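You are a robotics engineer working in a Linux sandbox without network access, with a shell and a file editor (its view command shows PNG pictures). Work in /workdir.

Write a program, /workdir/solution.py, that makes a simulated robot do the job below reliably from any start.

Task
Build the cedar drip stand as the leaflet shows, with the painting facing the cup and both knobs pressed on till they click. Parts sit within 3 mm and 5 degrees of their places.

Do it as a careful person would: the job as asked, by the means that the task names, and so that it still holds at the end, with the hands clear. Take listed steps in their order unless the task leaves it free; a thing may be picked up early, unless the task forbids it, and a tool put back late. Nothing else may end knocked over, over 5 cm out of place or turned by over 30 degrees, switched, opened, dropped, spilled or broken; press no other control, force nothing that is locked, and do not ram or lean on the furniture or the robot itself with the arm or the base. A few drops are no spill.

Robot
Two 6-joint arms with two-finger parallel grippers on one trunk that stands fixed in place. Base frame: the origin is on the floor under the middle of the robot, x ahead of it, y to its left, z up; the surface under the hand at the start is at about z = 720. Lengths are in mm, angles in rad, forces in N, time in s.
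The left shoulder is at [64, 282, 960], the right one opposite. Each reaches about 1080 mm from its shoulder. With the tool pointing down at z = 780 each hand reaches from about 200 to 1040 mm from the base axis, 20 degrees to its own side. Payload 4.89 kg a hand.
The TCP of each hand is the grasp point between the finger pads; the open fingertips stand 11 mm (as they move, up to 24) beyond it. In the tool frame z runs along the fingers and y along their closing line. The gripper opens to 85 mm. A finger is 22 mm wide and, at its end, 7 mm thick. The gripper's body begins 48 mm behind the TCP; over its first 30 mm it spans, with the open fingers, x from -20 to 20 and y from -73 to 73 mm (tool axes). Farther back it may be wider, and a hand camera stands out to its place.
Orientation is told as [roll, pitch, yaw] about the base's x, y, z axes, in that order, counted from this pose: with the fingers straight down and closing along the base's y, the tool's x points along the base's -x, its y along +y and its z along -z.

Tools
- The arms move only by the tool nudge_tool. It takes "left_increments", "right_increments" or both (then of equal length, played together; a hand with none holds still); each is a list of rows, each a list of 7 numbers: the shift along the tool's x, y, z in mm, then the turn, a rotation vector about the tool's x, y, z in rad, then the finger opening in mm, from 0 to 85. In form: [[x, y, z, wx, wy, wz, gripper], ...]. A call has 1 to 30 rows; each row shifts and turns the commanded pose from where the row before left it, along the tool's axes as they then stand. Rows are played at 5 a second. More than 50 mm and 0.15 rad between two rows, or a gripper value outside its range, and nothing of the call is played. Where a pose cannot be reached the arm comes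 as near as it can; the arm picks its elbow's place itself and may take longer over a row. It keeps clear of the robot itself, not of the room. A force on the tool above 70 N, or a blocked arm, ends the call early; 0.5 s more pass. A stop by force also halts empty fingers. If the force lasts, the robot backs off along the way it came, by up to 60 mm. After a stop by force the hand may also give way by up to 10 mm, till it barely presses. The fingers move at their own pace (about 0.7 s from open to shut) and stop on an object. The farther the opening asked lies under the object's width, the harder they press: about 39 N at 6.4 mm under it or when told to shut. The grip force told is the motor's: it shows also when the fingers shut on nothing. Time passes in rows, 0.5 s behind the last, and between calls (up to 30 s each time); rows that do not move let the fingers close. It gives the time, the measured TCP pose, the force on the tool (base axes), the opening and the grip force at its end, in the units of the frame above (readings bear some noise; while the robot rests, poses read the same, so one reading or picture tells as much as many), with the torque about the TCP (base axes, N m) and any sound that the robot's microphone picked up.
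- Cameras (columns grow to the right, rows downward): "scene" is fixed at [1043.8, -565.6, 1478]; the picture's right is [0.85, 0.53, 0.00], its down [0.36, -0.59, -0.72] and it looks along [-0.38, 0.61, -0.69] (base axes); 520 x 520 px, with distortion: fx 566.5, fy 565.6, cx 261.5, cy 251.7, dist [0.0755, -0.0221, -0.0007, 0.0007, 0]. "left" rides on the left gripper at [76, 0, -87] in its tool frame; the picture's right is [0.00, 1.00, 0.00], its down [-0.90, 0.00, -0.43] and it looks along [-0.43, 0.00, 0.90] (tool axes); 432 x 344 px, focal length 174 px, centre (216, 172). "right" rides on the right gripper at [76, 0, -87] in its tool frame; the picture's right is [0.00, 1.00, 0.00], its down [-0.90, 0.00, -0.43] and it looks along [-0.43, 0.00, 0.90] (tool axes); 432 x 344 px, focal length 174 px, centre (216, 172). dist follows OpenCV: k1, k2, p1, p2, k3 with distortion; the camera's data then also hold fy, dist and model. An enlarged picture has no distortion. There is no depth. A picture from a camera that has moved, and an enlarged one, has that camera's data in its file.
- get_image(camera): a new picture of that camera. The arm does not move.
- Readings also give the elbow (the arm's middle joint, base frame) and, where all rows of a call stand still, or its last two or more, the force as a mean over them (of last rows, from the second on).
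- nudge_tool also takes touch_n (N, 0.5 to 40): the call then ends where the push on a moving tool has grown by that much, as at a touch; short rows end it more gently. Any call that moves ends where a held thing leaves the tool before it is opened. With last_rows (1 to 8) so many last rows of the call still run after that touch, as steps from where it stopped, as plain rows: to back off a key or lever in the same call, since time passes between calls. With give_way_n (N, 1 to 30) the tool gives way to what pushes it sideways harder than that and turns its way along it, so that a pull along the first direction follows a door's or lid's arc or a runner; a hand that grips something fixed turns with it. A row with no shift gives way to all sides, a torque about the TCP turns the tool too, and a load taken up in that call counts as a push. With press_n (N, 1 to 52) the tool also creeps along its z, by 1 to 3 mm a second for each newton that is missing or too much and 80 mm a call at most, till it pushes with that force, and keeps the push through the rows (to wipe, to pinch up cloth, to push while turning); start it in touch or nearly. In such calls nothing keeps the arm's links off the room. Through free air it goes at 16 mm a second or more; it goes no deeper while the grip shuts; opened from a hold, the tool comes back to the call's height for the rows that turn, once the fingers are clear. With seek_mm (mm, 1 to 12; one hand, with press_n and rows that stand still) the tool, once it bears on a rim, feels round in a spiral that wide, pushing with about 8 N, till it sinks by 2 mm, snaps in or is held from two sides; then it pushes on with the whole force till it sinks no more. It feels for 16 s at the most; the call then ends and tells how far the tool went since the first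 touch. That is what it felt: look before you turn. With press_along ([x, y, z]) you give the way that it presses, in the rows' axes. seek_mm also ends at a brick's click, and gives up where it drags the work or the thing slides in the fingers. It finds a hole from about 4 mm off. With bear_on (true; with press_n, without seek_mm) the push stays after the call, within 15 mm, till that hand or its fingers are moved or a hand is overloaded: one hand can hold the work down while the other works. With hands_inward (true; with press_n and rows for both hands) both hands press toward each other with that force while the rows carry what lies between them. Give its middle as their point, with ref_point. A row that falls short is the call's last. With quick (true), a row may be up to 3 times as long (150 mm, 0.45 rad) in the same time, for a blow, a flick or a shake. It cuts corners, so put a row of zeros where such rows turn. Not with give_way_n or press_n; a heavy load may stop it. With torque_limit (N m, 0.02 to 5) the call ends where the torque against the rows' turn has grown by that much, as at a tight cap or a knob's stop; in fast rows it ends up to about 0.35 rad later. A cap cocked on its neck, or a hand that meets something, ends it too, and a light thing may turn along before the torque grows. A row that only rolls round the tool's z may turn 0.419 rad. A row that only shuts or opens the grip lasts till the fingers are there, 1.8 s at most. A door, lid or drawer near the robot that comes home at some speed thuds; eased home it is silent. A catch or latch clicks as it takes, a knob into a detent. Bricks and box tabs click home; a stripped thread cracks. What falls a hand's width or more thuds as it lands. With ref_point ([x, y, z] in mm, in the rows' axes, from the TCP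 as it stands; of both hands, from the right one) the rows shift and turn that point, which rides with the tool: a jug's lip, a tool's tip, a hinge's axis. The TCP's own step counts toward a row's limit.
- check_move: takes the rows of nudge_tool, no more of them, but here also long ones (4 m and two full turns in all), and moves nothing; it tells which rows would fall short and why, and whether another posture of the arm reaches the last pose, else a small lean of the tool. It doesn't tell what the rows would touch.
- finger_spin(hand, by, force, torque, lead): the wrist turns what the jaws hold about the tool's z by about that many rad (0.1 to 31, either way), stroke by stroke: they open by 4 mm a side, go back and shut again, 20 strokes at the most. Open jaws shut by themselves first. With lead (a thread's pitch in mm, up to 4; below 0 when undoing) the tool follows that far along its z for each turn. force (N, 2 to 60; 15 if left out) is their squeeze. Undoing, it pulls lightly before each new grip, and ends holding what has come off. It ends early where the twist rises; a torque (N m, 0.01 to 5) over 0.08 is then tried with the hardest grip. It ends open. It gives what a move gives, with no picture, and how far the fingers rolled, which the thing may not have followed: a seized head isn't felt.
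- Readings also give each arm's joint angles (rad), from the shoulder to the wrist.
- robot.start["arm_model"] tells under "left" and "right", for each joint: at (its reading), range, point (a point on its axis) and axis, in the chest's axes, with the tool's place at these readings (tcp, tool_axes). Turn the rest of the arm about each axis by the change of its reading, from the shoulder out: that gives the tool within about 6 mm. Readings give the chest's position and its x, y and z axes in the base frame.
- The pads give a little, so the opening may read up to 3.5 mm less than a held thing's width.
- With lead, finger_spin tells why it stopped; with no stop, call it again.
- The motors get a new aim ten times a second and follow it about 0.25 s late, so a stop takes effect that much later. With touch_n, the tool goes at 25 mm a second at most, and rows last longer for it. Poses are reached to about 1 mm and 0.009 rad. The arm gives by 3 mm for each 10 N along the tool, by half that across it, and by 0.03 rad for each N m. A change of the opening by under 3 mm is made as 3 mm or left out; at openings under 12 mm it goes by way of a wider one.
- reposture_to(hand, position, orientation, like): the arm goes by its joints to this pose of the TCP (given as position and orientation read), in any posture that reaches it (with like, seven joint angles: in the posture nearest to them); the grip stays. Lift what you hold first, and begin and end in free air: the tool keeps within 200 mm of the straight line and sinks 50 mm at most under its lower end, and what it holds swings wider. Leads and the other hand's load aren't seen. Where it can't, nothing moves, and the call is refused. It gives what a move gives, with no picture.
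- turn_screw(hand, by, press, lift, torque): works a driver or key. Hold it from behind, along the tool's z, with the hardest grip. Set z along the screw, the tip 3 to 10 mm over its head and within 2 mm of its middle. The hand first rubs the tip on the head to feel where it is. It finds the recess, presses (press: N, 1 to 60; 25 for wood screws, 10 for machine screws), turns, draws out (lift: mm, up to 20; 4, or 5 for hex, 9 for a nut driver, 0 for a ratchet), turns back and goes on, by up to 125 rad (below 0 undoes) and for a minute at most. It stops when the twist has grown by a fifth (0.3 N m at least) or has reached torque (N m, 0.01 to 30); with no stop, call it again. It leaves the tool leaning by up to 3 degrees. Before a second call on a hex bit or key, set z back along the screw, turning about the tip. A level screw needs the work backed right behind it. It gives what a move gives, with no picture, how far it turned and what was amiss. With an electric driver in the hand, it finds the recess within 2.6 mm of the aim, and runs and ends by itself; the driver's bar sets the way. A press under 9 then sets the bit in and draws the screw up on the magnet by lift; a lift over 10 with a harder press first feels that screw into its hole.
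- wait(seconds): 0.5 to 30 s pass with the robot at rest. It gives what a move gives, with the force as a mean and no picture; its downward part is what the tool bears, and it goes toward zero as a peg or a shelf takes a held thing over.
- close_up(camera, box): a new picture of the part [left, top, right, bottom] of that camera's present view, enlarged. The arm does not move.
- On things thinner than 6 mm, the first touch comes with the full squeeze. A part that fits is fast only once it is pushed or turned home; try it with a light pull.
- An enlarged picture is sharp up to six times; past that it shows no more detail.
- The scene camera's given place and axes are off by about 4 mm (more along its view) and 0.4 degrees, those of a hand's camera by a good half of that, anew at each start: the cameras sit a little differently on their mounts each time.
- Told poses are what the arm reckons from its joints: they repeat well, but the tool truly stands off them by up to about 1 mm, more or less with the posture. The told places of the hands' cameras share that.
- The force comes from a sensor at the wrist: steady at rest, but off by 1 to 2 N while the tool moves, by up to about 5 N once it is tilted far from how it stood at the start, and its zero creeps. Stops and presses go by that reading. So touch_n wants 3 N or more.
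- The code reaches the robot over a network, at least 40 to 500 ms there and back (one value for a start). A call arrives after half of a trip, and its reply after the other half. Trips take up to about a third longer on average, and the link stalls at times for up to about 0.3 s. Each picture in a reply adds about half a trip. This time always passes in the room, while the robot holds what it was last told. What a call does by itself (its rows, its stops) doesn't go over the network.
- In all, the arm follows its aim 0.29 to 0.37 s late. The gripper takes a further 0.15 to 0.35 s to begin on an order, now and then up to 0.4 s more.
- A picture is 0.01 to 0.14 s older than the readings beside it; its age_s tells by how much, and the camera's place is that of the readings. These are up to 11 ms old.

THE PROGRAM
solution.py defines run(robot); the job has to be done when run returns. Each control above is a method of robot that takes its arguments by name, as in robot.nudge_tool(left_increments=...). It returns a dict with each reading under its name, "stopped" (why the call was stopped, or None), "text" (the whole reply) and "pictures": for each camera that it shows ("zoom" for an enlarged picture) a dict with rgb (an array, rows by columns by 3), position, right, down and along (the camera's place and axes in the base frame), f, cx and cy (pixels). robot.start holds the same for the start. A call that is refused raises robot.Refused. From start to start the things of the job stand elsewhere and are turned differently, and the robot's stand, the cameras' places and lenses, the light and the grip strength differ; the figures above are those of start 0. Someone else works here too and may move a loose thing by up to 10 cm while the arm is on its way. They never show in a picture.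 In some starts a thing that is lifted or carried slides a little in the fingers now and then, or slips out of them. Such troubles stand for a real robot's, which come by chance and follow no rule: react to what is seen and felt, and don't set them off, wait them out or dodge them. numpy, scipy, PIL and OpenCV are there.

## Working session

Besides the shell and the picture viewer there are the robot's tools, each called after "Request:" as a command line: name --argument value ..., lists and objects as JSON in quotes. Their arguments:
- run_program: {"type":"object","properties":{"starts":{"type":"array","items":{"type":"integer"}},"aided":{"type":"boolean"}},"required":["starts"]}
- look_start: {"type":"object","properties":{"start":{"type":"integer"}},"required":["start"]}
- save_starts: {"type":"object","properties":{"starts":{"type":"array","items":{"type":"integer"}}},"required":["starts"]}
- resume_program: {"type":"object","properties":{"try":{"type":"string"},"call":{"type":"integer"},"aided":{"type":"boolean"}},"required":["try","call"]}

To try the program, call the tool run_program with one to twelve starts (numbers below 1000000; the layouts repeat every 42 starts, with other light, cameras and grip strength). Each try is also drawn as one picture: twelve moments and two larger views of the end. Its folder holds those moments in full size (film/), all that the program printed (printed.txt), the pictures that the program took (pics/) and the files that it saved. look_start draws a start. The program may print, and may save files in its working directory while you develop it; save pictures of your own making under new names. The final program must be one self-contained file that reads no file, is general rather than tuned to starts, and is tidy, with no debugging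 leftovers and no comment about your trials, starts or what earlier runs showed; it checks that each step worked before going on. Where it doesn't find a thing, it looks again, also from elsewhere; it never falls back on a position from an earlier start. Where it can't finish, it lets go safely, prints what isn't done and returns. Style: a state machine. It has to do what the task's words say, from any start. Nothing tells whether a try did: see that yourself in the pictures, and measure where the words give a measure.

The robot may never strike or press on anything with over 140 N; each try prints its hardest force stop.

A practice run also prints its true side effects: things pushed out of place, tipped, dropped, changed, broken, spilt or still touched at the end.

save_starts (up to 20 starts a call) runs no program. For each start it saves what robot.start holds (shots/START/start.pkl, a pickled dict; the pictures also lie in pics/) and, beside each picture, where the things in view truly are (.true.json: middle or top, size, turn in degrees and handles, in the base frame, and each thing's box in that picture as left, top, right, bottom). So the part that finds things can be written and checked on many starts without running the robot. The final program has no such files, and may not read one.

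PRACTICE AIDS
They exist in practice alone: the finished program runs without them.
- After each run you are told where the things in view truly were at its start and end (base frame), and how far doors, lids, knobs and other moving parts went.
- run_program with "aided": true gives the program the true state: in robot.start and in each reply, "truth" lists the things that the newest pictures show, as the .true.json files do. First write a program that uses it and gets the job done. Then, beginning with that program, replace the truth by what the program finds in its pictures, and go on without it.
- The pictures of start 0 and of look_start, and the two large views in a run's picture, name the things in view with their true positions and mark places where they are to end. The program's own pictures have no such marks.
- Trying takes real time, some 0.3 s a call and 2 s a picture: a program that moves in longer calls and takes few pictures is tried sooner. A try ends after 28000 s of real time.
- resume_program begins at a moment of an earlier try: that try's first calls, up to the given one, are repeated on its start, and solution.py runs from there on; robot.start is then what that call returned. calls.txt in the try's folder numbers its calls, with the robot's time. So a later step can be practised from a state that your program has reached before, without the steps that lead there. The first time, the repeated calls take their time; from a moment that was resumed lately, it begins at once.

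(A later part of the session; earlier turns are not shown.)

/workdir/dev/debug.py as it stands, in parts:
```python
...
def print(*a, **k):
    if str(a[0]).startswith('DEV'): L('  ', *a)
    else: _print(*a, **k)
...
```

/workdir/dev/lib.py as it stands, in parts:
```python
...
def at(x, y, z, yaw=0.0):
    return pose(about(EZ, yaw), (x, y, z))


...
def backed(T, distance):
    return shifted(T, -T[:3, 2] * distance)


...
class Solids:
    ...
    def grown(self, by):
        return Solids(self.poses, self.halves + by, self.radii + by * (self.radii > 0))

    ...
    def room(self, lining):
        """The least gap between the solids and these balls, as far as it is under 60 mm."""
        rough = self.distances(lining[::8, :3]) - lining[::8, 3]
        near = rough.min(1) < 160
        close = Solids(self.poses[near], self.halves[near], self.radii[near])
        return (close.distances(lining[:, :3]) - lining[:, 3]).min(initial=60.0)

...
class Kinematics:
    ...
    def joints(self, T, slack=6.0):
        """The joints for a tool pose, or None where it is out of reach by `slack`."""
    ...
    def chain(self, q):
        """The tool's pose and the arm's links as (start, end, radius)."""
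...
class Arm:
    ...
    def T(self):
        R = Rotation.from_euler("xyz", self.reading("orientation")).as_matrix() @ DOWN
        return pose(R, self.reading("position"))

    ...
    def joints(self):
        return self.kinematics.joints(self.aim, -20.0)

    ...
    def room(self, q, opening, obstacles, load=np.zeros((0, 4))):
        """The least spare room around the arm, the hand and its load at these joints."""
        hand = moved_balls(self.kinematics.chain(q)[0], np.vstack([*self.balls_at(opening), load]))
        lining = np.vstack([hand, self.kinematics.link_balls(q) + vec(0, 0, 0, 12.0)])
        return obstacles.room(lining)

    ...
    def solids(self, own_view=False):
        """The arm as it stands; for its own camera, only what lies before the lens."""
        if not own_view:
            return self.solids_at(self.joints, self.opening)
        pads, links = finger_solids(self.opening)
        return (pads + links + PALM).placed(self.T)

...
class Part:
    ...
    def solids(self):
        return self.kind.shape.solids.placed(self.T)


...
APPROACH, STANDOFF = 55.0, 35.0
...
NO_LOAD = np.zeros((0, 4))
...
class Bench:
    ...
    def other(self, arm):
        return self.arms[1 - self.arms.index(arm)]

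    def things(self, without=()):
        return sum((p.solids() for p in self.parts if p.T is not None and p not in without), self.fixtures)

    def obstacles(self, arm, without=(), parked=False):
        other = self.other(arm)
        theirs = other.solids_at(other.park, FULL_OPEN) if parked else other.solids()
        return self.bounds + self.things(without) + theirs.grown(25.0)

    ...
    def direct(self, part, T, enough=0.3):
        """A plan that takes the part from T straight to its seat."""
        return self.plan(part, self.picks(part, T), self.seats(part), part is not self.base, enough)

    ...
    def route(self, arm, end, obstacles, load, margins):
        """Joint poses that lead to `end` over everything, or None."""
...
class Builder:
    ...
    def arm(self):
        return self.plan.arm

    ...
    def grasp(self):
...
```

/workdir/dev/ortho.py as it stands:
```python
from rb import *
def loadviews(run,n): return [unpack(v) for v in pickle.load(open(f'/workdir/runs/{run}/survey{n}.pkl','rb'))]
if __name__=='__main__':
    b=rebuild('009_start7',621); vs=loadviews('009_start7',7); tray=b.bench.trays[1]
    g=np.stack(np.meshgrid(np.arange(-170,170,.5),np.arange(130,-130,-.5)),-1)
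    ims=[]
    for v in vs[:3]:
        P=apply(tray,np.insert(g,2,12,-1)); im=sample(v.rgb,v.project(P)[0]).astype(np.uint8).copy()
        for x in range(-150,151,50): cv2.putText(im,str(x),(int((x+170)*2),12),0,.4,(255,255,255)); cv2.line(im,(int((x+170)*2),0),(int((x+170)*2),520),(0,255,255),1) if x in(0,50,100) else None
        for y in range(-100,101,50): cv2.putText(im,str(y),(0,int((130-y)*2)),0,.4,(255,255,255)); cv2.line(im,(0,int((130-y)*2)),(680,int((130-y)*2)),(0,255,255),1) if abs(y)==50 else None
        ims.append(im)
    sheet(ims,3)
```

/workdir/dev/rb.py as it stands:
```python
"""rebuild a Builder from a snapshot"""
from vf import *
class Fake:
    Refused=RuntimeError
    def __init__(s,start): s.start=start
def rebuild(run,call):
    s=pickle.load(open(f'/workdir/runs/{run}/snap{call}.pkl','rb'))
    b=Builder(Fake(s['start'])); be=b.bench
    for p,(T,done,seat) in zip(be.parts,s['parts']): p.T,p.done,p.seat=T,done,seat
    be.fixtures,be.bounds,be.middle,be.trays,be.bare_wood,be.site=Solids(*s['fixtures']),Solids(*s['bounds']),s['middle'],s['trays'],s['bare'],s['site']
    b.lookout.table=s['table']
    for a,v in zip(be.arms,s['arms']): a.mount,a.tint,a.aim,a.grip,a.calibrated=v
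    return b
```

View /workdir/runs/018_start13/film.png

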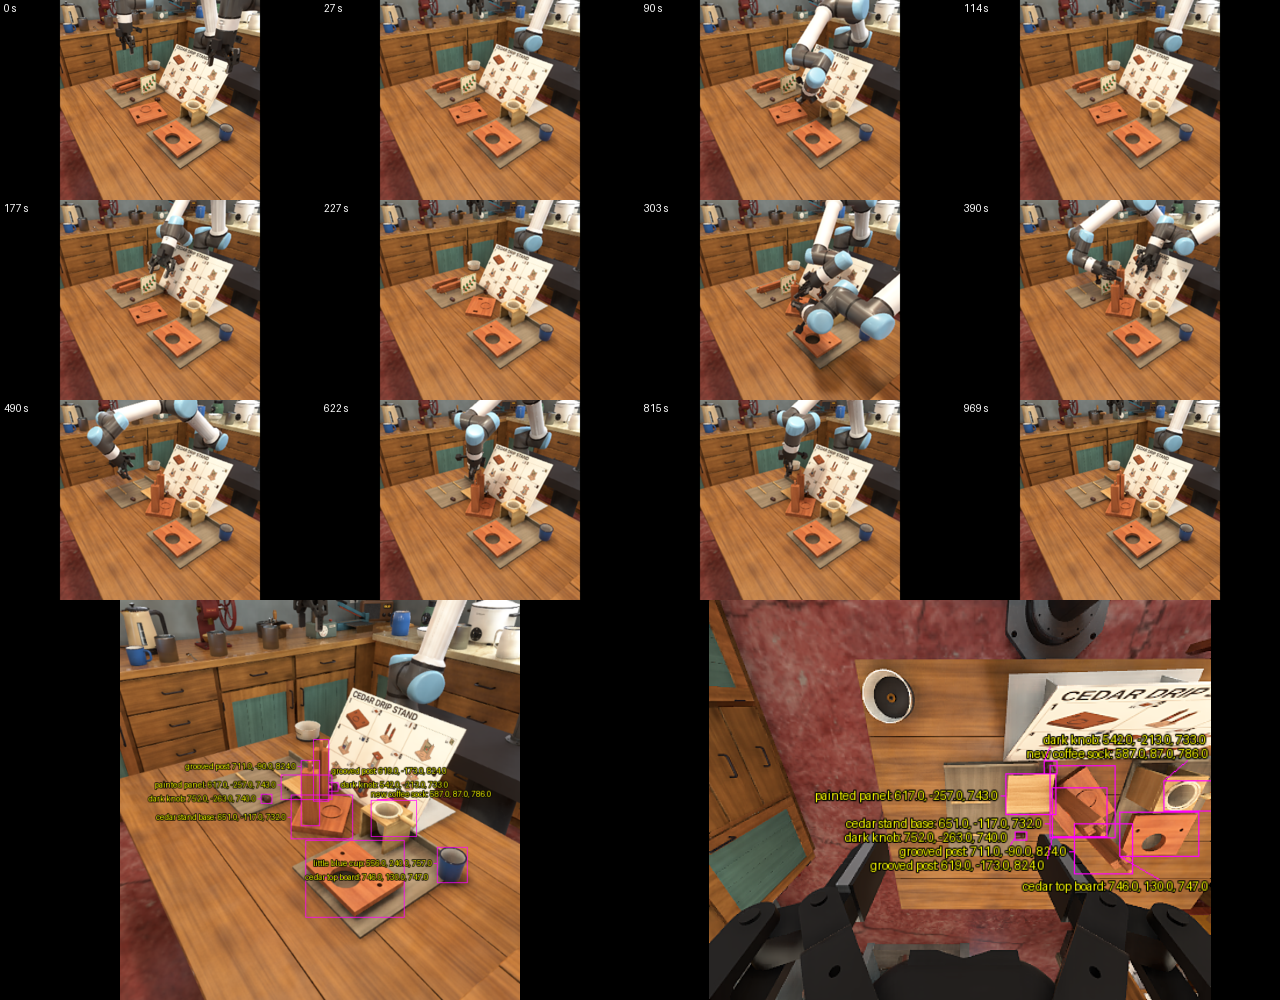

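```bash
cd /workdir && grep -n "site\|plan \|SETBACK\|^== next\|   at " runs/018_start7/log.txt | sed 's/  */ /g' | cut -c1-175 | head -42; grep -n "   at \|SETBACK\|^== next" runs/018_start5/log.txt | tail -22 | cut -c1-120;  grep -B4 "stopped on its way: None" runs/018_start2/log.txt | cut -c1-150; grep -B8 "cup has left" runs/018_start2/log.txt | cut -c1-120
```

```text
25: site [805.2 -66.9 740. ] yaw 32.5 z [0. 0. 1.]
26:== next_step [] call 24 cpu 68
31: at [856.2 -56. 739.5] yaw 162.4 z [0. 0.01 1. ]
33: plan right cost 0.15 final True mating False grasp [ 0. -24. 20.] z [-0. -0. -1.] x [-1. 0. 0.] goal [805.2 -66.9 740. ] yaw 32.5 z [0. 0. 1.]
46:!! SETBACK the right arm was stopped on its way: stopped in row 10 (right hand): the held thing left the tool; the commanded pose is now the measured one
59:== next_step [base] call 54 cpu 97
64: at [831.6 -62.3 740. ] yaw 117.9 z [-0. 0. 1.]
66: plan right cost 0.00 final True mating False grasp [ 0. -24. 20.] z [-0. -0. -1.] x [-1. 0. 0.] goal [805.2 -66.9 740. ] yaw 32.5 z [0. 0. 1.]
79:!! SETBACK the right arm was stopped on its way: stopped in row 5 (right hand): the held thing left the tool; the commanded pose is now the measured one
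92:== next_step [base] call 84 cpu 130
97: at [832.1 -61.6 738.2] yaw 117.7 z [0. 0.01 1. ]
99: plan right cost 0.00 final True mating False grasp [ 0. -24. 20.] z [-0. -0. -1.] x [-1. 0. 0.] goal [805.2 -66.9 740. ] yaw 32.5 z [0. 0. 1.]
123:== next_step [base] call 105 cpu 141
127: at [ 929.4 -393.6 755.2] yaw 90.1 z [-1. -0. 0.01]
129: plan right cost 0.89 final True mating True grasp [ -0. -18. 116.] z [ 0. 0.72 -0.69] x [0. 0.69 0.72] goal [846.7 -17.5 740. ] yaw -147.6 z [0. 0. 1.]
151:!! SETBACK no camera finds a place to look from
172:!! SETBACK no camera finds a place to look from
191:!! SETBACK no camera finds a place to look from
226:== next_step [first post] call 186 cpu 191
231: at [742.2 -84. 739.9] yaw 32.0 z [-0. 0. 1.]
233: plan right cost 0.11 final True mating True grasp [ -0. -10. 116.] z [ 0. 0.72 -0.69] x [-0. -0.69 -0.72] goal [846.2 -16. 740. ] yaw -147.2 z [0. 0. 1.]
272:== next_step [first post] call 216 cpu 207
279: at [ 929.2 -330.1 755.4] yaw 89.9 z [-1. 0. 0.]
281: plan right cost 1.62 final True mating True grasp [ -0. -12. 113.] z [ 0. 0.94 -0.34] x [0. 0.34 0.94] goal [741.6 -81.9 740. ] yaw 32.6 z [0. 0. 1.]
323:== next_step [second post] call 249 cpu 220
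329: at [ 774.8 -241.3 726.1] yaw 179.7 z [-0. 0.02 1. ]
331: plan right cost 0.13 final True mating True grasp [ 0. 0. 120.] z [ 0. 0. -1.] x [ 1. -0. 0.] goal [794.4 -48.4 740. ] yaw 32.7 z [0. 0. 1.]
389:== next_step [panel] call 294 cpu 230
411: at [877.7 345.9 720.8] yaw -0.0 z [-0. -0. 1.]
413: plan left cost 2.23 final False mating False grasp [-2. 0. 58.] z [ 0.26 -0. -0.97] x [-0.97 0. -0.26] goal [564. 344. 720.] yaw 0.0 z [0. 0. 1.]
433:== next_step [cup] call 335 cpu 249
437: at [564.8 344.6 720.3] yaw -0.0 z [-0. -0. 1.]
439: plan right cost 0.91 final True mating True grasp [-3. 1. 57.] z [ 0.48 -0.13 -0.87] x [ 0.84 -0.22 0.5 ] goal [818.2 -85.8 740. ] yaw 137.8 z [0. 0. 1.]
443:!! SETBACK the right arm finds no free way
459:== next_step [cup] call 356 cpu 267
464: at [564.9 344.5 720.3] yaw -0.0 z [-0. -0. 1.]
466: plan right cost 0.97 final True mating True grasp [-3. 1. 57.] z [ 0.48 -0.13 -0.87] x [ 0.84 -0.22 0.5 ] goal [818.2 -85.8 740. ] yaw 137.8 z [0. 0. 1.]
470:!! SETBACK the right arm finds no free way
486:== next_step [cup] call 378 cpu 287
491: at [565. 344.7 720.4] yaw -0.0 z [-0. 0. 1.]
493: plan right cost 0.88 final True mating True grasp [-3. 1. 57.] z [ 0.48 -0.13 -0.87] x [ 0.84 -0.22 0.5 ] goal [818.2 -85.8 740. ] yaw 137.8 z [0. 0. 1.]
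497:!! SETBACK the right arm finds no free way
504:!! SETBACK it is not found
522:== next_step [second knob] call 340 cpu 193
527:    at [ 719.2 -113.6  750.1] yaw 180.0 z [ 0.39 -0.06 -0.92]
529:!! SETBACK no grasp is found for it
549:== next_step [second knob] call 361 cpu 204
554:    at [ 718.8 -113.2  749.5] yaw 180.0 z [ 0.38 -0.07 -0.92]
556:!! SETBACK no grasp is found for it
574:== next_step [second knob] call 378 cpu 212
579:    at [ 718.9 -113.2  749.9] yaw 180.0 z [ 0.37 -0.07 -0.93]
581:!! SETBACK no grasp is found for it
602:== next_step [second knob] call 400 cpu 220
607:    at [ 718.9 -113.5  749.6] yaw 180.0 z [ 0.39 -0.06 -0.92]
609:!! SETBACK no grasp is found for it
628:== next_step [second knob] call 419 cpu 227
633:    at [ 719.  -113.5  749.7] yaw 180.0 z [ 0.37 -0.06 -0.93]
635:!! SETBACK no grasp is found for it
655:== next_step [second knob] call 440 cpu 236
660:    at [ 719.2 -113.5  750.1] yaw 180.0 z [ 0.38 -0.08 -0.92]
662:!! SETBACK no grasp is found for it
682:== next_step [second knob] call 461 cpu 243
687:    at [ 718.8 -113.2  749.7] yaw 180.0 z [ 0.39 -0.06 -0.92]
689:!! SETBACK no grasp is found for it
== next_step [first knob] call 311 cpu 183
== locate [second knob] call 311 cpu 183
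  312 t=797.7 nudge l n=28  p=[ 470.4  441.  1160.2] F=[ 0.2 -0.2  0.7] o=66.3  
  314 t=802.1 nudge r n=16  p=[ 818.5 -330.1  820.2] F=[-2.5  1.2  0.1] o=0.0  
!! SETBACK the right arm was stopped on its way: None
   fit#163 stand views 1 share 0.74 n 127 moved [-0.39  1.33 -0.04] [ 0.02 -0.01  0.42] 0.1s
   fit#164 stand views 1 share 0.89 n 130 moved [-0.92  0.54 -0.02] [0.01 0.   0.5 ] 0.1s
   fit#165 post views 2 share 0.00 n 0 moved [0. 0. 0.] [0. 0. 0.] 0.0s
   fit#166 post views 2 share 0.69 n 115 moved [ 0.04  0.15 -0.04] [-0.02 -0.01 -0.  ] 0.1s
   fit#167 panel views 2 share 0.00 n 0 moved [0. 0. 0.] [0. 0. 0.] 0.0s
   fit#168 cup views 2 share 0.08 n 69 moved [-0.09 -0.28  0.16] [ 0.01 -0.   -0.  ] 0.0s
   fit#169 top views 2 share 0.96 n 140 moved [ 0.15  0.12 -0.11] [0.06 0.05 0.14] 0.1s
   fit#170 knob views 2 share 0.00 n 0 moved [0. 0. 0.] [0. 0. 0.] 0.0s
!! SETBACK the cup has left its place
```

```bash
cd /workdir/dev && cat > t7.py <<'E'
from ortho import *
import time
b=rebuild('018_start7',356); be=b.bench
for a in be.arms:
    a.aim=a.kinematics.chain(a.park)[0]; a.readings[a.name+'_opening']=85.
cup=be.parts[4]; cup.T=at(564.9,344.5,720.3)
p=be.direct(cup,cup.T); arm=p.arm; G=cup.T@p.grasp.T; q=arm.kinematics.joints(backed(G,APPROACH))
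obs=be.obstacles(arm); arm.grip=p.grasp.opening; arm.readings['right_opening']=arm.grip
print(q.round(2),arm.joints.round(2),arm.room(q,arm.grip,obs))
for name,o in (('other',be.other(arm).solids().grown(25)),('things',be.things()),('bounds',be.bounds)):
    print(name,[int(arm.room(x,arm.grip,o)) for x in np.linspace(arm.joints,q,21)])
print([arm.kinematics.chain(x)[0][:3,3].round().tolist() for x in np.linspace(arm.joints,q,6)])
t=time.time(); 
for i in range(100): arm.room(q,arm.grip,obs)
print((time.time()-t)*10,'ms')
t=time.time(); print(be.route(arm,q,obs,NO_LOAD,(30,14)) is None,time.time()-t)
E
python t7.py; sed -n '135,151p' ../runs/018_start7/log.txt | cut -c1-130
```

```text
[ 1.    0.39  0.66  0.17 -0.5  -1.93] [-0.38  1.82  1.74  0.    0.   -0.38] 14.654056459032034
other [60, 60, 60, 60, 60, 60, 60, 60, 60, 60, 60, 60, 60, 60, 60, 60, 60, 19, -10, -21, 14]
things [60, 60, 60, 60, 60, 60, 60, 60, 60, 60, 60, 60, 60, 60, 60, 60, 43, 34, 37, 13, 27]
bounds [60, 60, 60, 60, 60, 60, 60, 60, 60, 60, 60, 60, 60, 60, 60, 60, 60, 60, 60, 60, 59]
[[470.0, -441.0, 1160.0], [587.0, -366.0, 1150.0], [680.0, -227.0, 1109.0], [715.0, -37.0, 1037.0], [669.0, 170.0, 941.0], [535.0, 352.0, 825.0]]
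0.6935787200927734 ms
True 1.5380890369415283
  113 t=363.4 nudge r n=1  p=[ 813.9 -393.5  774. ] F=[ 0.  -0.5  2.2] o=24.1  
  114 t=365.4 nudge r n=5  p=[ 814.  -393.5  823.9] F=[ 0.7 -0.9  0.5] o=24.1  
   fit#18 post views 1 share 0.84 n 255 moved [ 0.26 -0.61 -0.57] [-0.74 -0.44 -0.08] 0.0s
   fit#19 post views 1 share 0.85 n 257 moved [ 0.12 -0.93 -0.64] [-1.14 -0.32 -0.17] 0.3s
== carry [first post] call 115 cpu 144
  116 t=373.8 nudge r n=29  p=[837.7  -2.8 910.4] F=[-2.1 -0.9  1.6] o=24.1  
== align [first post] call 116 cpu 144
  118 t=382.4 nudge l n=25  p=[888.5 213.4 988.1] F=[1.  0.  2.4] o=85.2  
  120 t=392.1 nudge l n=30  p=[ 361.8   83.8 1266.5] F=[0.1 0.7 0.3] o=85.2  
  121 t=394.5 nudge l n=7  p=[ 544.1   11.  1239.8] F=[-0.9  1.  -0.9] o=85.2  
   fit#20 stand views 1 share 0.95 n 366 moved [ 0.79  2.63 -0.2 ] [ 0.06 -0.1   0.42] 0.1s
   fit#21 stand views 1 share 0.93 n 130 moved [ 0.74  2.72 -0.02] [0.   0.   0.27] 0.0s
   fit#22 post views 2 share 0.50 n 526 moved [-0.59  1.16 -1.86] [ 3.28  0.26 -0.46] 0.1s
   fit#23 post views 2 share 0.65 n 535 moved [-2.49 -0.82 -2.98] [ 4.41 -0.77  0.24] 0.6s
  123 t=397.3 nudge r n=1  p=[835.7  -2.3 912.2] F=[-2.  -0.5  0.4] o=24.1  
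  124 t=399.7 nudge r n=7 {'touch_n': 5.0} p=[835.3  -2.7 884.9] F=[-1.4 -0.3  1.3] o=24.1  
!! SETBACK no camera finds a place to look from
```

```bash
cd /workdir && wc -l src/*.py && cat mk.sh build.sh && ls dev runs | head -100
```

```text
   195 src/10_geometry.py
   240 src/20_shapes.py
   285 src/30_vision.py
   282 src/40_arm.py
   178 src/50_parts.py
   318 src/60_bench.py
   242 src/70_lookout.py
   468 src/80_builder.py
  2208 total
#!/bin/bash
# usage: mk.sh [STOP_AFTER] [RESUME]
cd /workdir; ./build.sh
{ cat dev/lib.py; echo; echo "STOP_AFTER='$1'; RESUME='$2'"; echo "STATES='start next_step locate choose_way grasp carry set_down align insert release press check recover give_up inspect finish'.split()"; cat dev/debug.py; } > solution.py
python -m py_compile solution.py && python -m pyflakes dev/lib.py 2>/dev/null; true
#!/bin/bash
cd /workdir; cat src/*.py > dev/lib.py
dev:
aud.py
calib.pkl
calib.py
col.py
cs.py
debug.py
dims.py
dims2.py
dims3.py
ed.py
exp1.py
exp2.py
exp3.py
fs.py
fs2.py
k1.py
k2.py
k3.py
lg.sh
lib.py
lv.py
m2.py
mounts.py
names.py
off.py
off2.py
off3.py
off4.py
ortho.py
p1.py
p2.py
p3.py
p4.py
p5.py
p6.py
padtest.py
pb.py
probe2.py
probe3.py
probe_core.py
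rb.py
rect.py
sv.py
t7.py
util.py
vf.py
vf2.py
wd.py

runs:
002_start1
003_start6
004_start0
005_start0
006_start0
006_start10
007_start1
007_start11
007_start13
007_start17
007_start19
007_start2
007_start3
007_start6
007_start7
007_start9
008_start1
009_start0
009_start13
009_start2
009_start3
009_start6
009_start7
010_start2
011_start2
012_start13
013_start13
014_start13
015_start13
016_start13
017_start13
018_start13
018_start2
018_start4
018_start5
018_start6
018_start7
```

```bash
cd /workdir && cat src/10_geometry.py src/20_shapes.py
```

```text
"""Builds the cedar drip stand: base, posts, panel, cup, top board, knobs, sock.

Every part is found by fitting its shape to the edges in the pictures. Grasps and
paths are picked with a model of the arms and of what stands on the table. A state
machine takes the leaflet's steps in order and checks each one before the next.
Poses are 4x4 matrices in the robot's base frame; lengths are in mm.
"""
import contextlib
import itertools

import cv2
import numpy as np
from scipy import ndimage
from scipy.spatial.transform import Rotation

EX, EY, EZ = np.eye(3)
DOWN = np.diag([-1.0, 1.0, -1.0])
HANDS = ("left", "right")
RANDOM = np.random.default_rng(0)
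rad = np.radians


class Setback(Exception):
    """A step did not go as it should; the state machine decides what follows."""


# ---------------------------------------------------------------- poses

def vec(*values):
    return np.array(values, float)


def unit(v):
    return v / np.maximum(np.linalg.norm(v, axis=-1, keepdims=True), 1e-9)


def turn(rotvec):
    return cv2.Rodrigues(np.asarray(rotvec, float))[0]


def turn_of(R):
    return Rotation.from_matrix(R).as_rotvec()


def about(axis, degrees):
    return turn(axis * rad(degrees))


def pose(R=None, p=(0, 0, 0)):
    T = np.eye(4)
    if R is not None:
        T[:3, :3] = R
    T[:3, 3] = p
    return T


def at(x, y, z, yaw=0.0):
    return pose(about(EZ, yaw), (x, y, z))


def inv(T):
    return pose(T[:3, :3].T, -T[:3, :3].T @ T[:3, 3])


def apply(T, points):
    return np.asarray(points, float) @ T[:3, :3].T + T[:3, 3]


def shifted(T, by):
    return pose(T[:3, :3], T[:3, 3] + by)


def raised(T, height):
    return shifted(T, EZ * height)


def backed(T, distance):
    return shifted(T, -T[:3, 2] * distance)


def frame(z, y):
    """The rotation with this z axis whose y axis is nearest to the given one."""
    z = unit(np.asarray(z, float))
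    x = unit(np.cross(y, z))
    return np.column_stack([x, np.cross(z, x), z])


def blend(A, B, share):
    R = A[:3, :3] @ turn(share * turn_of(A[:3, :3].T @ B[:3, :3]))
    return pose(R, A[:3, 3] + share * (B[:3, 3] - A[:3, 3]))


def gap(A, B):
    """Distance in mm and angle in degrees between two poses."""
    angle = np.linalg.norm(turn_of(A[:3, :3].T @ B[:3, :3]))
    return np.linalg.norm(A[:3, 3] - B[:3, 3]), np.degrees(angle)


def yaw_of(T):
    return np.degrees(np.arctan2(T[1, 0], T[0, 0]))


def tilt_of(T):
    return np.degrees(np.arccos(np.clip(T[2, 2], -1, 1)))


def wrap(degrees):
    return (degrees + 180.0) % 360.0 - 180.0


class Solids:
    """Boxes with rounded edges; a cylinder is a box that is rounded all round."""

    def __init__(self, poses=(), halves=(), radii=()):
        self.poses = np.array(poses, float).reshape(-1, 4, 4)
        self.halves = np.array(halves, float).reshape(-1, 3)
        self.radii = np.array(radii, float).reshape(-1)

    @staticmethod
    def box(x, y, z, T=np.eye(4), radius=0.0):
        low, high = np.array([x, y, z], float).T
        return Solids([T @ pose(p=(low + high) / 2)], [abs(high - low) / 2], [radius])

    @staticmethod
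    def cylinder(radius, z, T=np.eye(4)):
        return Solids.box((-radius, radius), (-radius, radius), z, T, radius)

    def __add__(self, other):
        return Solids(np.concatenate([self.poses, other.poses]),
                      np.concatenate([self.halves, other.halves]),
                      np.concatenate([self.radii, other.radii]))

    def placed(self, T):
        return Solids(T @ self.poses, self.halves, self.radii)

    def local(self, points):
        offsets = np.einsum("bi,bij->bj", self.poses[:, :3, 3], self.poses[:, :3, :3])
        return points @ self.poses[:, :3, :3] - offsets[:, None]

    def grown(self, by):
        return Solids(self.poses, self.halves + by, self.radii + by * (self.radii > 0))

    def distances(self, points):
        """Signed distances from each solid (rows) to each point (columns)."""
        d = abs(self.local(points)) - self.halves[:, None]
        r = self.radii[:, None]
        u, v, w = d[..., 0] + r, d[..., 1] + r, d[..., 2]
        side = np.sqrt(np.maximum(u, 0) ** 2 + np.maximum(v, 0) ** 2) + np.minimum(np.maximum(u, v), 0) - r
        return np.sqrt(np.maximum(side, 0) ** 2 + np.maximum(w, 0) ** 2) + np.minimum(np.maximum(side, w), 0)

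    def room(self, lining):
        """The least gap between the solids and these balls, as far as it is under 60 mm."""
        rough = self.distances(lining[::8, :3]) - lining[::8, 3]
        near = rough.min(1) < 160
        close = Solids(self.poses[near], self.halves[near], self.radii[near])
        return (close.distances(lining[:, :3]) - lining[:, 3]).min(initial=60.0)

    def hide(self, eye, points, grow=0.0):
        """Which of the points the solids hide from the eye."""
        if not len(self.radii) or not len(points):
            return np.zeros(len(points), bool)
        start = self.local(eye[None])
        way = self.local(points) - start
        way[abs(way) < 1e-6] = 1e-6
        half = np.maximum(self.halves + grow, 0.05)[:, None]
        a, b = (-half - start) / way, (half - start) / way
        enter, leave = np.minimum(a, b).max(2), np.maximum(a, b).min(2)
        round_ = self.radii > 0
        if round_.any():
            s, w = start[round_, :, :2], way[round_, :, :2]
            ww, sw = (w * w).sum(2), (s * w).sum(2)
            room = sw * sw - ww * ((s * s).sum(2) - half[round_, :, 0] ** 2)
            root = np.sqrt(np.maximum(room, 0))
            enter[round_] = np.maximum(enter[round_], (-sw - root) / ww)
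            leave[round_] = np.minimum(leave[round_], (-sw + root) / ww)
        return ((enter < leave) & (enter < 1) & (leave > 0)).any(0)


def balls(solids, size):
    """Balls (x, y, z, radius) of about this radius that line the solids."""
    found = []
    for T, half, radius in zip(solids.poses, solids.halves, solids.radii):
        r = min(size, half.min())
        ticks = [np.linspace(r - h, h - r, int(np.ceil(2 * (h - r) / (1.6 * size))) + 1) for h in half]
        grid = np.array(list(itertools.product(*ticks)))
        grid = grid[(abs(grid) > half - r - 1e-6).any(1)]
        if radius:
            spread = np.maximum(np.hypot(grid[:, 0], grid[:, 1]), 1e-6)
            grid[:, :2] *= (abs(grid[:, :2]).max(1) / spread)[:, None]
        found.append(np.column_stack([apply(T, grid), np.full(len(grid), r)]))
    return np.concatenate(found)


def moved_balls(T, B):
    return np.column_stack([apply(T, B[:, :3]), B[:, 3]])


# ---------------------------------------------------------------- shapes

class Shape:
    """A thing's edges, for the pictures, and its solids, for occlusion and clearance.

    An edge sample holds a point, its tangent, the normal of the face that it borders
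    and the direction from the edge into that face. At least the share `least` of the
    samples has to show in a picture for the thing to count as seen.
    """

    def __init__(self, material, step, least=0.42):
        self.material, self.step, self.least = material, step, least
        self.samples = np.zeros((0, 4, 3))
        self.lathes = []
        self.solids = Solids()
        self.screens = Solids()

    def add(self, points, tangents, normals, inwards):
        parts = np.broadcast_arrays(points, tangents, normals, inwards)
        self.samples = np.concatenate([self.samples, np.stack(parts, 1)])

    def line(self, a, b, normal, inward, step=None):
        a, b = np.asarray(a, float), np.asarray(b, float)
        n = max(2, int(np.linalg.norm(b - a) / (step or self.step)))
        self.add(a + np.outer((np.arange(n) + 0.7) / (n + 0.4), b - a), unit(b - a), normal, inward)

    def face(self, corners, normal, hole=False, step=None, end_step=None):
        corners = np.asarray(corners, float)
        for a, b in zip(corners, np.roll(corners, -1, 0)):
            inward = unit(np.cross(normal, b - a))
            if (inward @ (corners.mean(0) - a) < 0) != hole:
                inward = -inward
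            self.line(a, b, normal, inward, end_step if end_step and a[2] == b[2] else step)

    def rectangle(self, x, y, z, normal=EZ, **options):
        corners = [(x[0], y[0], z), (x[1], y[0], z), (x[1], y[1], z), (x[0], y[1], z)]
        self.face(corners, normal, **options)

    def block(self, x, y, z, bevel=0.0, without=(), solid=True, **options):
        """A box; `without` names faces to leave out, as (axis, side)."""
        spans = np.array([x, y, z], float) + vec(bevel, -bevel)
        for axis, side in itertools.product(range(3), range(2)):
            if (axis, side) not in without:
                corners = np.full((4, 3), spans[axis, side])
                corners[:, (axis + 1) % 3] = spans[(axis + 1) % 3, [0, 1, 1, 0]]
                corners[:, (axis + 2) % 3] = spans[(axis + 2) % 3, [0, 0, 1, 1]]
                self.face(corners, np.eye(3)[axis] * (2 * side - 1), **options)
        if solid:
            self.solid(Solids.box(x, y, z))

    def circle(self, radius, z, normal, inward, T=np.eye(4), step=None):
        """A circle about T's z axis; normal and inward are given as (radial, axial)."""
        n = max(12, int(2 * np.pi * radius / (step or self.step)))
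        angles = np.arange(n) * 2 * np.pi / n
        out = np.column_stack([np.cos(angles), np.sin(angles), np.zeros(n)]) @ T[:3, :3].T
        axis = T[:3, 2]
        self.add(T[:3, 3] + radius * out + z * axis, np.cross(axis, out),
                 unit(normal[0] * out + normal[1] * axis), unit(inward[0] * out + inward[1] * axis))

    def lathe(self, profile, T=np.eye(4), step=None):
        """A turned surface, from (radius, z) points that run upward; it shows its contour."""
        profile = np.asarray(profile, float)
        rows = []
        for a, b in zip(profile, profile[1:]):
            n = max(1, int(round(np.linalg.norm(b - a) / (step or self.step))))
            along = unit(b - a)
            rows += [[*(a + (b - a) * (i + 0.5) / n), along[1], -along[0]] for i in range(n)]
        self.lathes.append((T, np.array(rows)))

    def solid(self, solids, screen=True):
        self.solids += solids
        if screen:
            self.screens += solids

    def join(self, other, T):
        """Add another shape's edges and solids, placed at T."""
        samples = other.samples @ T[:3, :3].T
        samples[:, 0] += T[:3, 3]
        self.samples = np.concatenate([self.samples, samples])
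        self.lathes += [(T @ own, rows) for own, rows in other.lathes]
        self.solids += other.solids.placed(T)
        self.screens += other.screens.placed(T)

    def contours(self, eye):
        found = []
        for T, rows in self.lathes:
            e = apply(inv(T), eye)
            r, z, nr, nz = rows.T
            cosine = (nr * r + nz * (z - e[2])) / (nr * np.hypot(e[0], e[1]) + 1e-9)
            keep = abs(cosine) < 0.98
            for side in (1, -1):
                angle = np.arctan2(e[1], e[0]) + side * np.arccos(cosine[keep])
                out = np.column_stack([np.cos(angle), np.sin(angle), 0 * angle])
                points = out * r[keep, None] + np.outer(z[keep], EZ)
                normals = out * nr[keep, None] + np.outer(nz[keep], EZ)
                sight = unit(e - points)
                rest = np.stack([np.cross(sight, normals), sight, -normals], 1) @ T[:3, :3].T
                found.append(np.concatenate([apply(T, points)[:, None], rest], 1))
        return found

    def outline(self, eye):
        """The edge samples that can be seen from the eye, given in the shape's own frame."""
        samples = np.concatenate([self.samples] + self.contours(eye))
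        samples = samples[(unit(eye - samples[:, 0]) * samples[:, 2]).sum(1) > 0.07]
        return samples[~self.screens.hide(eye, samples[:, 0] + 0.3 * samples[:, 3], -0.8)]


POST_X, POST_Y, CUP_Y = 62.0, 20.0, -24.0
BASE_HEIGHT, RING_HEIGHT, RING_RADIUS = 20.0, 4.0, 31.0
POST_LENGTH, TENON_LENGTH, PIN_LENGTH = 160.0, 18.5, 27.0
TOP_THICKNESS, SOCK_HOLE_RADIUS = 14.0, 33.0
PANEL_HEIGHT, CUP_HEIGHT, SOCK_DEPTH = 120.0, 58.0, 78.0
KNOB_HEIGHT, BALL_RADIUS = 32.0, 11.7
TABLE, TRAY_HEIGHT, HOLDER_HEIGHT = 720.0, 8.0, 90.0
HANDLE = pose(frame(-EY, EZ), (0, 0, 7))
SHEET = pose(about(EY, -30.0))


def make_base():
    """Origin in the middle of the top face; the mortises lie toward +y, the back."""
    s = Shape("cedar", 4.0)
    s.block((-85, 85), (-70, 70), (-BASE_HEIGHT, 0), without=[(2, 0)])
    for x in (-POST_X, POST_X):
        s.rectangle((x - 7.4, x + 7.4), (POST_Y - 12.4, POST_Y + 12.4), 0, hole=True, step=1.5)
    ring = at(0, CUP_Y, 0)
    s.circle(RING_RADIUS, RING_HEIGHT, (0, 1), (-1, 0), ring)
    s.circle(RING_RADIUS - 4.4, RING_HEIGHT, (0, 1), (1, 0), ring)
    s.solid(Solids.cylinder(RING_RADIUS, (0, RING_HEIGHT), ring), screen=False)
    return s


def make_post():
    """Origin in the middle of the lower shoulder, z up to the pin, the groove toward +x."""
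    s = Shape("cedar", 5.0)
    body, tip = (0, POST_LENGTH), POST_LENGTH + PIN_LENGTH
    s.block((-12, 6), (-20, 20), body, bevel=0.3, end_step=1.5, without=[(0, 1)])
    s.block((6, 12), (-20, -4), body, bevel=0.3, end_step=1.5, without=[(0, 0)])
    s.block((6, 12), (4, 20), body, bevel=0.3, end_step=1.5, without=[(0, 0)])
    s.block((-7, 7), (-12, 12), (1.7 - TENON_LENGTH, 0), step=1.2, without=[(2, 1), (2, 0)], solid=False)
    s.rectangle((-5.3, 5.3), (-10.3, 10.3), -TENON_LENGTH, -EZ, step=1.5)
    s.solid(Solids.box((-7, 7), (-12, 12), (-TENON_LENGTH, 0)))
    s.lathe([(5, POST_LENGTH), (5, tip - 1.7)], step=1.2)
    s.circle(3.3, tip, (0, 1), (-1, 0), step=1.2)
    s.circle(5, tip - 1.7, (1, 1), (-1, 1), step=1.2)
    s.solid(Solids.cylinder(5, (POST_LENGTH, tip)))
    return s


def make_panel():
    """Origin in the middle of the lower edge; the painting with its border faces -y."""
    s = Shape("any", 3.0, 0.55)
    s.block((-55, 55), (-3, 3), (0, PANEL_HEIGHT), bevel=0.15)
    for inset in (3.8, 5.3):
        x, low, high = 55 - inset, inset, PANEL_HEIGHT - inset
        s.face([(-x, -3, low), (x, -3, low), (x, -3, high), (-x, -3, high)], -EY, step=6.0)
    return s


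def make_cup():
    """Origin in the middle of the foot."""
    s = Shape("any", 2.0, 0.65)
    s.lathe([(24.9, 3.5), (27.6, CUP_HEIGHT - 2)])
    s.circle(28.4, CUP_HEIGHT, (0.5, 1), (-1, 0))
    s.circle(25.1, CUP_HEIGHT, (0, 1), (1, 0))
    s.circle(24.7, 2.3, (1, -0.05), (0, 1))
    s.solid(Solids.cylinder(26, (0, CUP_HEIGHT / 2)) + Solids.cylinder(28, (CUP_HEIGHT / 2, CUP_HEIGHT)), False)
    return s


def make_top():
    """Origin in the middle of the underside; the pin holes lie toward +y."""
    s = Shape("cedar", 4.0)
    z, r = (0, TOP_THICKNESS), SOCK_HOLE_RADIUS
    s.block((-85, 85), (-70, 70), z, solid=False)
    for level, up in zip(z, (-1, 1)):
        s.circle(r - 0.1, level, (0, up), (1, 0), at(0, CUP_Y, 0), 3.0)
        for x in (-POST_X, POST_X):
            s.circle(5.2, level, (0, up), (1, 0), at(x, POST_Y, 0), 1.0)
    s.solid(Solids.box((-85, -r), (-70, 70), z) + Solids.box((r, 85), (-70, 70), z)
            + Solids.box((-r, r), (CUP_Y + r, 70), z) + Solids.box((-r, r), (-70, CUP_Y - r), z))
    return s


def make_knob():
    """Origin in the mouth of the bore, z toward the ball."""
    s = Shape("dim", 1.0, 0.58)
    angles = rad(np.arange(-25, 90, 5.0))
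    s.lathe([(10.9, 0), (10.9, 14)])
    s.lathe(np.column_stack([BALL_RADIUS * np.cos(angles), KNOB_HEIGHT + BALL_RADIUS * (np.sin(angles) - 1)]))
    s.circle(10.9, 0, (1, 0), (0, 1))
    s.circle(10.9, 0, (0, -1), (-1, 0))
    s.circle(4.9, 0, (0, -1), (1, 0))
    s.circle(10.9, 14, (1, 0), (0, -1), step=1.5)
    s.solid(Solids.cylinder(12, (0, KNOB_HEIGHT)), screen=False)
    s.screens += Solids.cylinder(11, (0, 25))
    return s


def make_sock():
    """Origin under the middle of the ring, the handle toward -y."""
    s = Shape("any", 2.0, 0.5)
    s.circle(28, 4.2, (0, 1), (1, 0))
    s.circle(37.9, 3.2, (1, 1), (-1, 0))
    s.lathe([(7, 50), (7, 85)], HANDLE, 0.8)
    s.circle(6, 88.3, (1, 0), (0, -1), HANDLE, 1.0)
    s.solid(Solids.cylinder(38, (0, 6)) + Solids.cylinder(7, (46, 88), HANDLE)
            + Solids.cylinder(30, (-30, 0)) + Solids.cylinder(23, (-SOCK_DEPTH, -30)), screen=False)
    return s


def make_tray():
    """Origin in the middle of the top face; the lip is at the -x end."""
    s = Shape("grey", 8.0, 0.35)
    s.block((-155, 155), (-120, 120), (-TRAY_HEIGHT, 0), without=[(2, 0), (0, 0)])
    s.block((-155, -147), (-120, 120), (0, 22), without=[(2, 0)])
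    return s


def make_leaflet():
    """Origin in the middle of the sheet's foot; it faces +x and leans back on its prop."""
    s = Shape("any", 8.0)
    s.face(apply(SHEET, [(0, -210, 0), (0, 210, 0), (0, 210, 302), (0, -210, 302)]), SHEET[:3, 0])
    s.solid(Solids.box((-4, 5), (-210, 210), (0, 304), SHEET))
    s.solid(Solids.box((-195, -70), (-210, 210), (0, 130)), screen=False)
    return s


def make_bowl():
    """The white collecting cup, which is only to be kept clear of."""
    s = Shape("any", 4.0, 0.55)
    s.circle(50, 50, (0, 1), (-1, 0))
    s.solid(Solids.cylinder(52, (0, 50)))
    return s


BASE, POST, PANEL, CUP = make_base(), make_post(), make_panel(), make_cup()
TOP, KNOB, SOCK = make_top(), make_knob(), make_sock()
TRAY, LEAFLET, BOWL = make_tray(), make_leaflet(), make_bowl()
```

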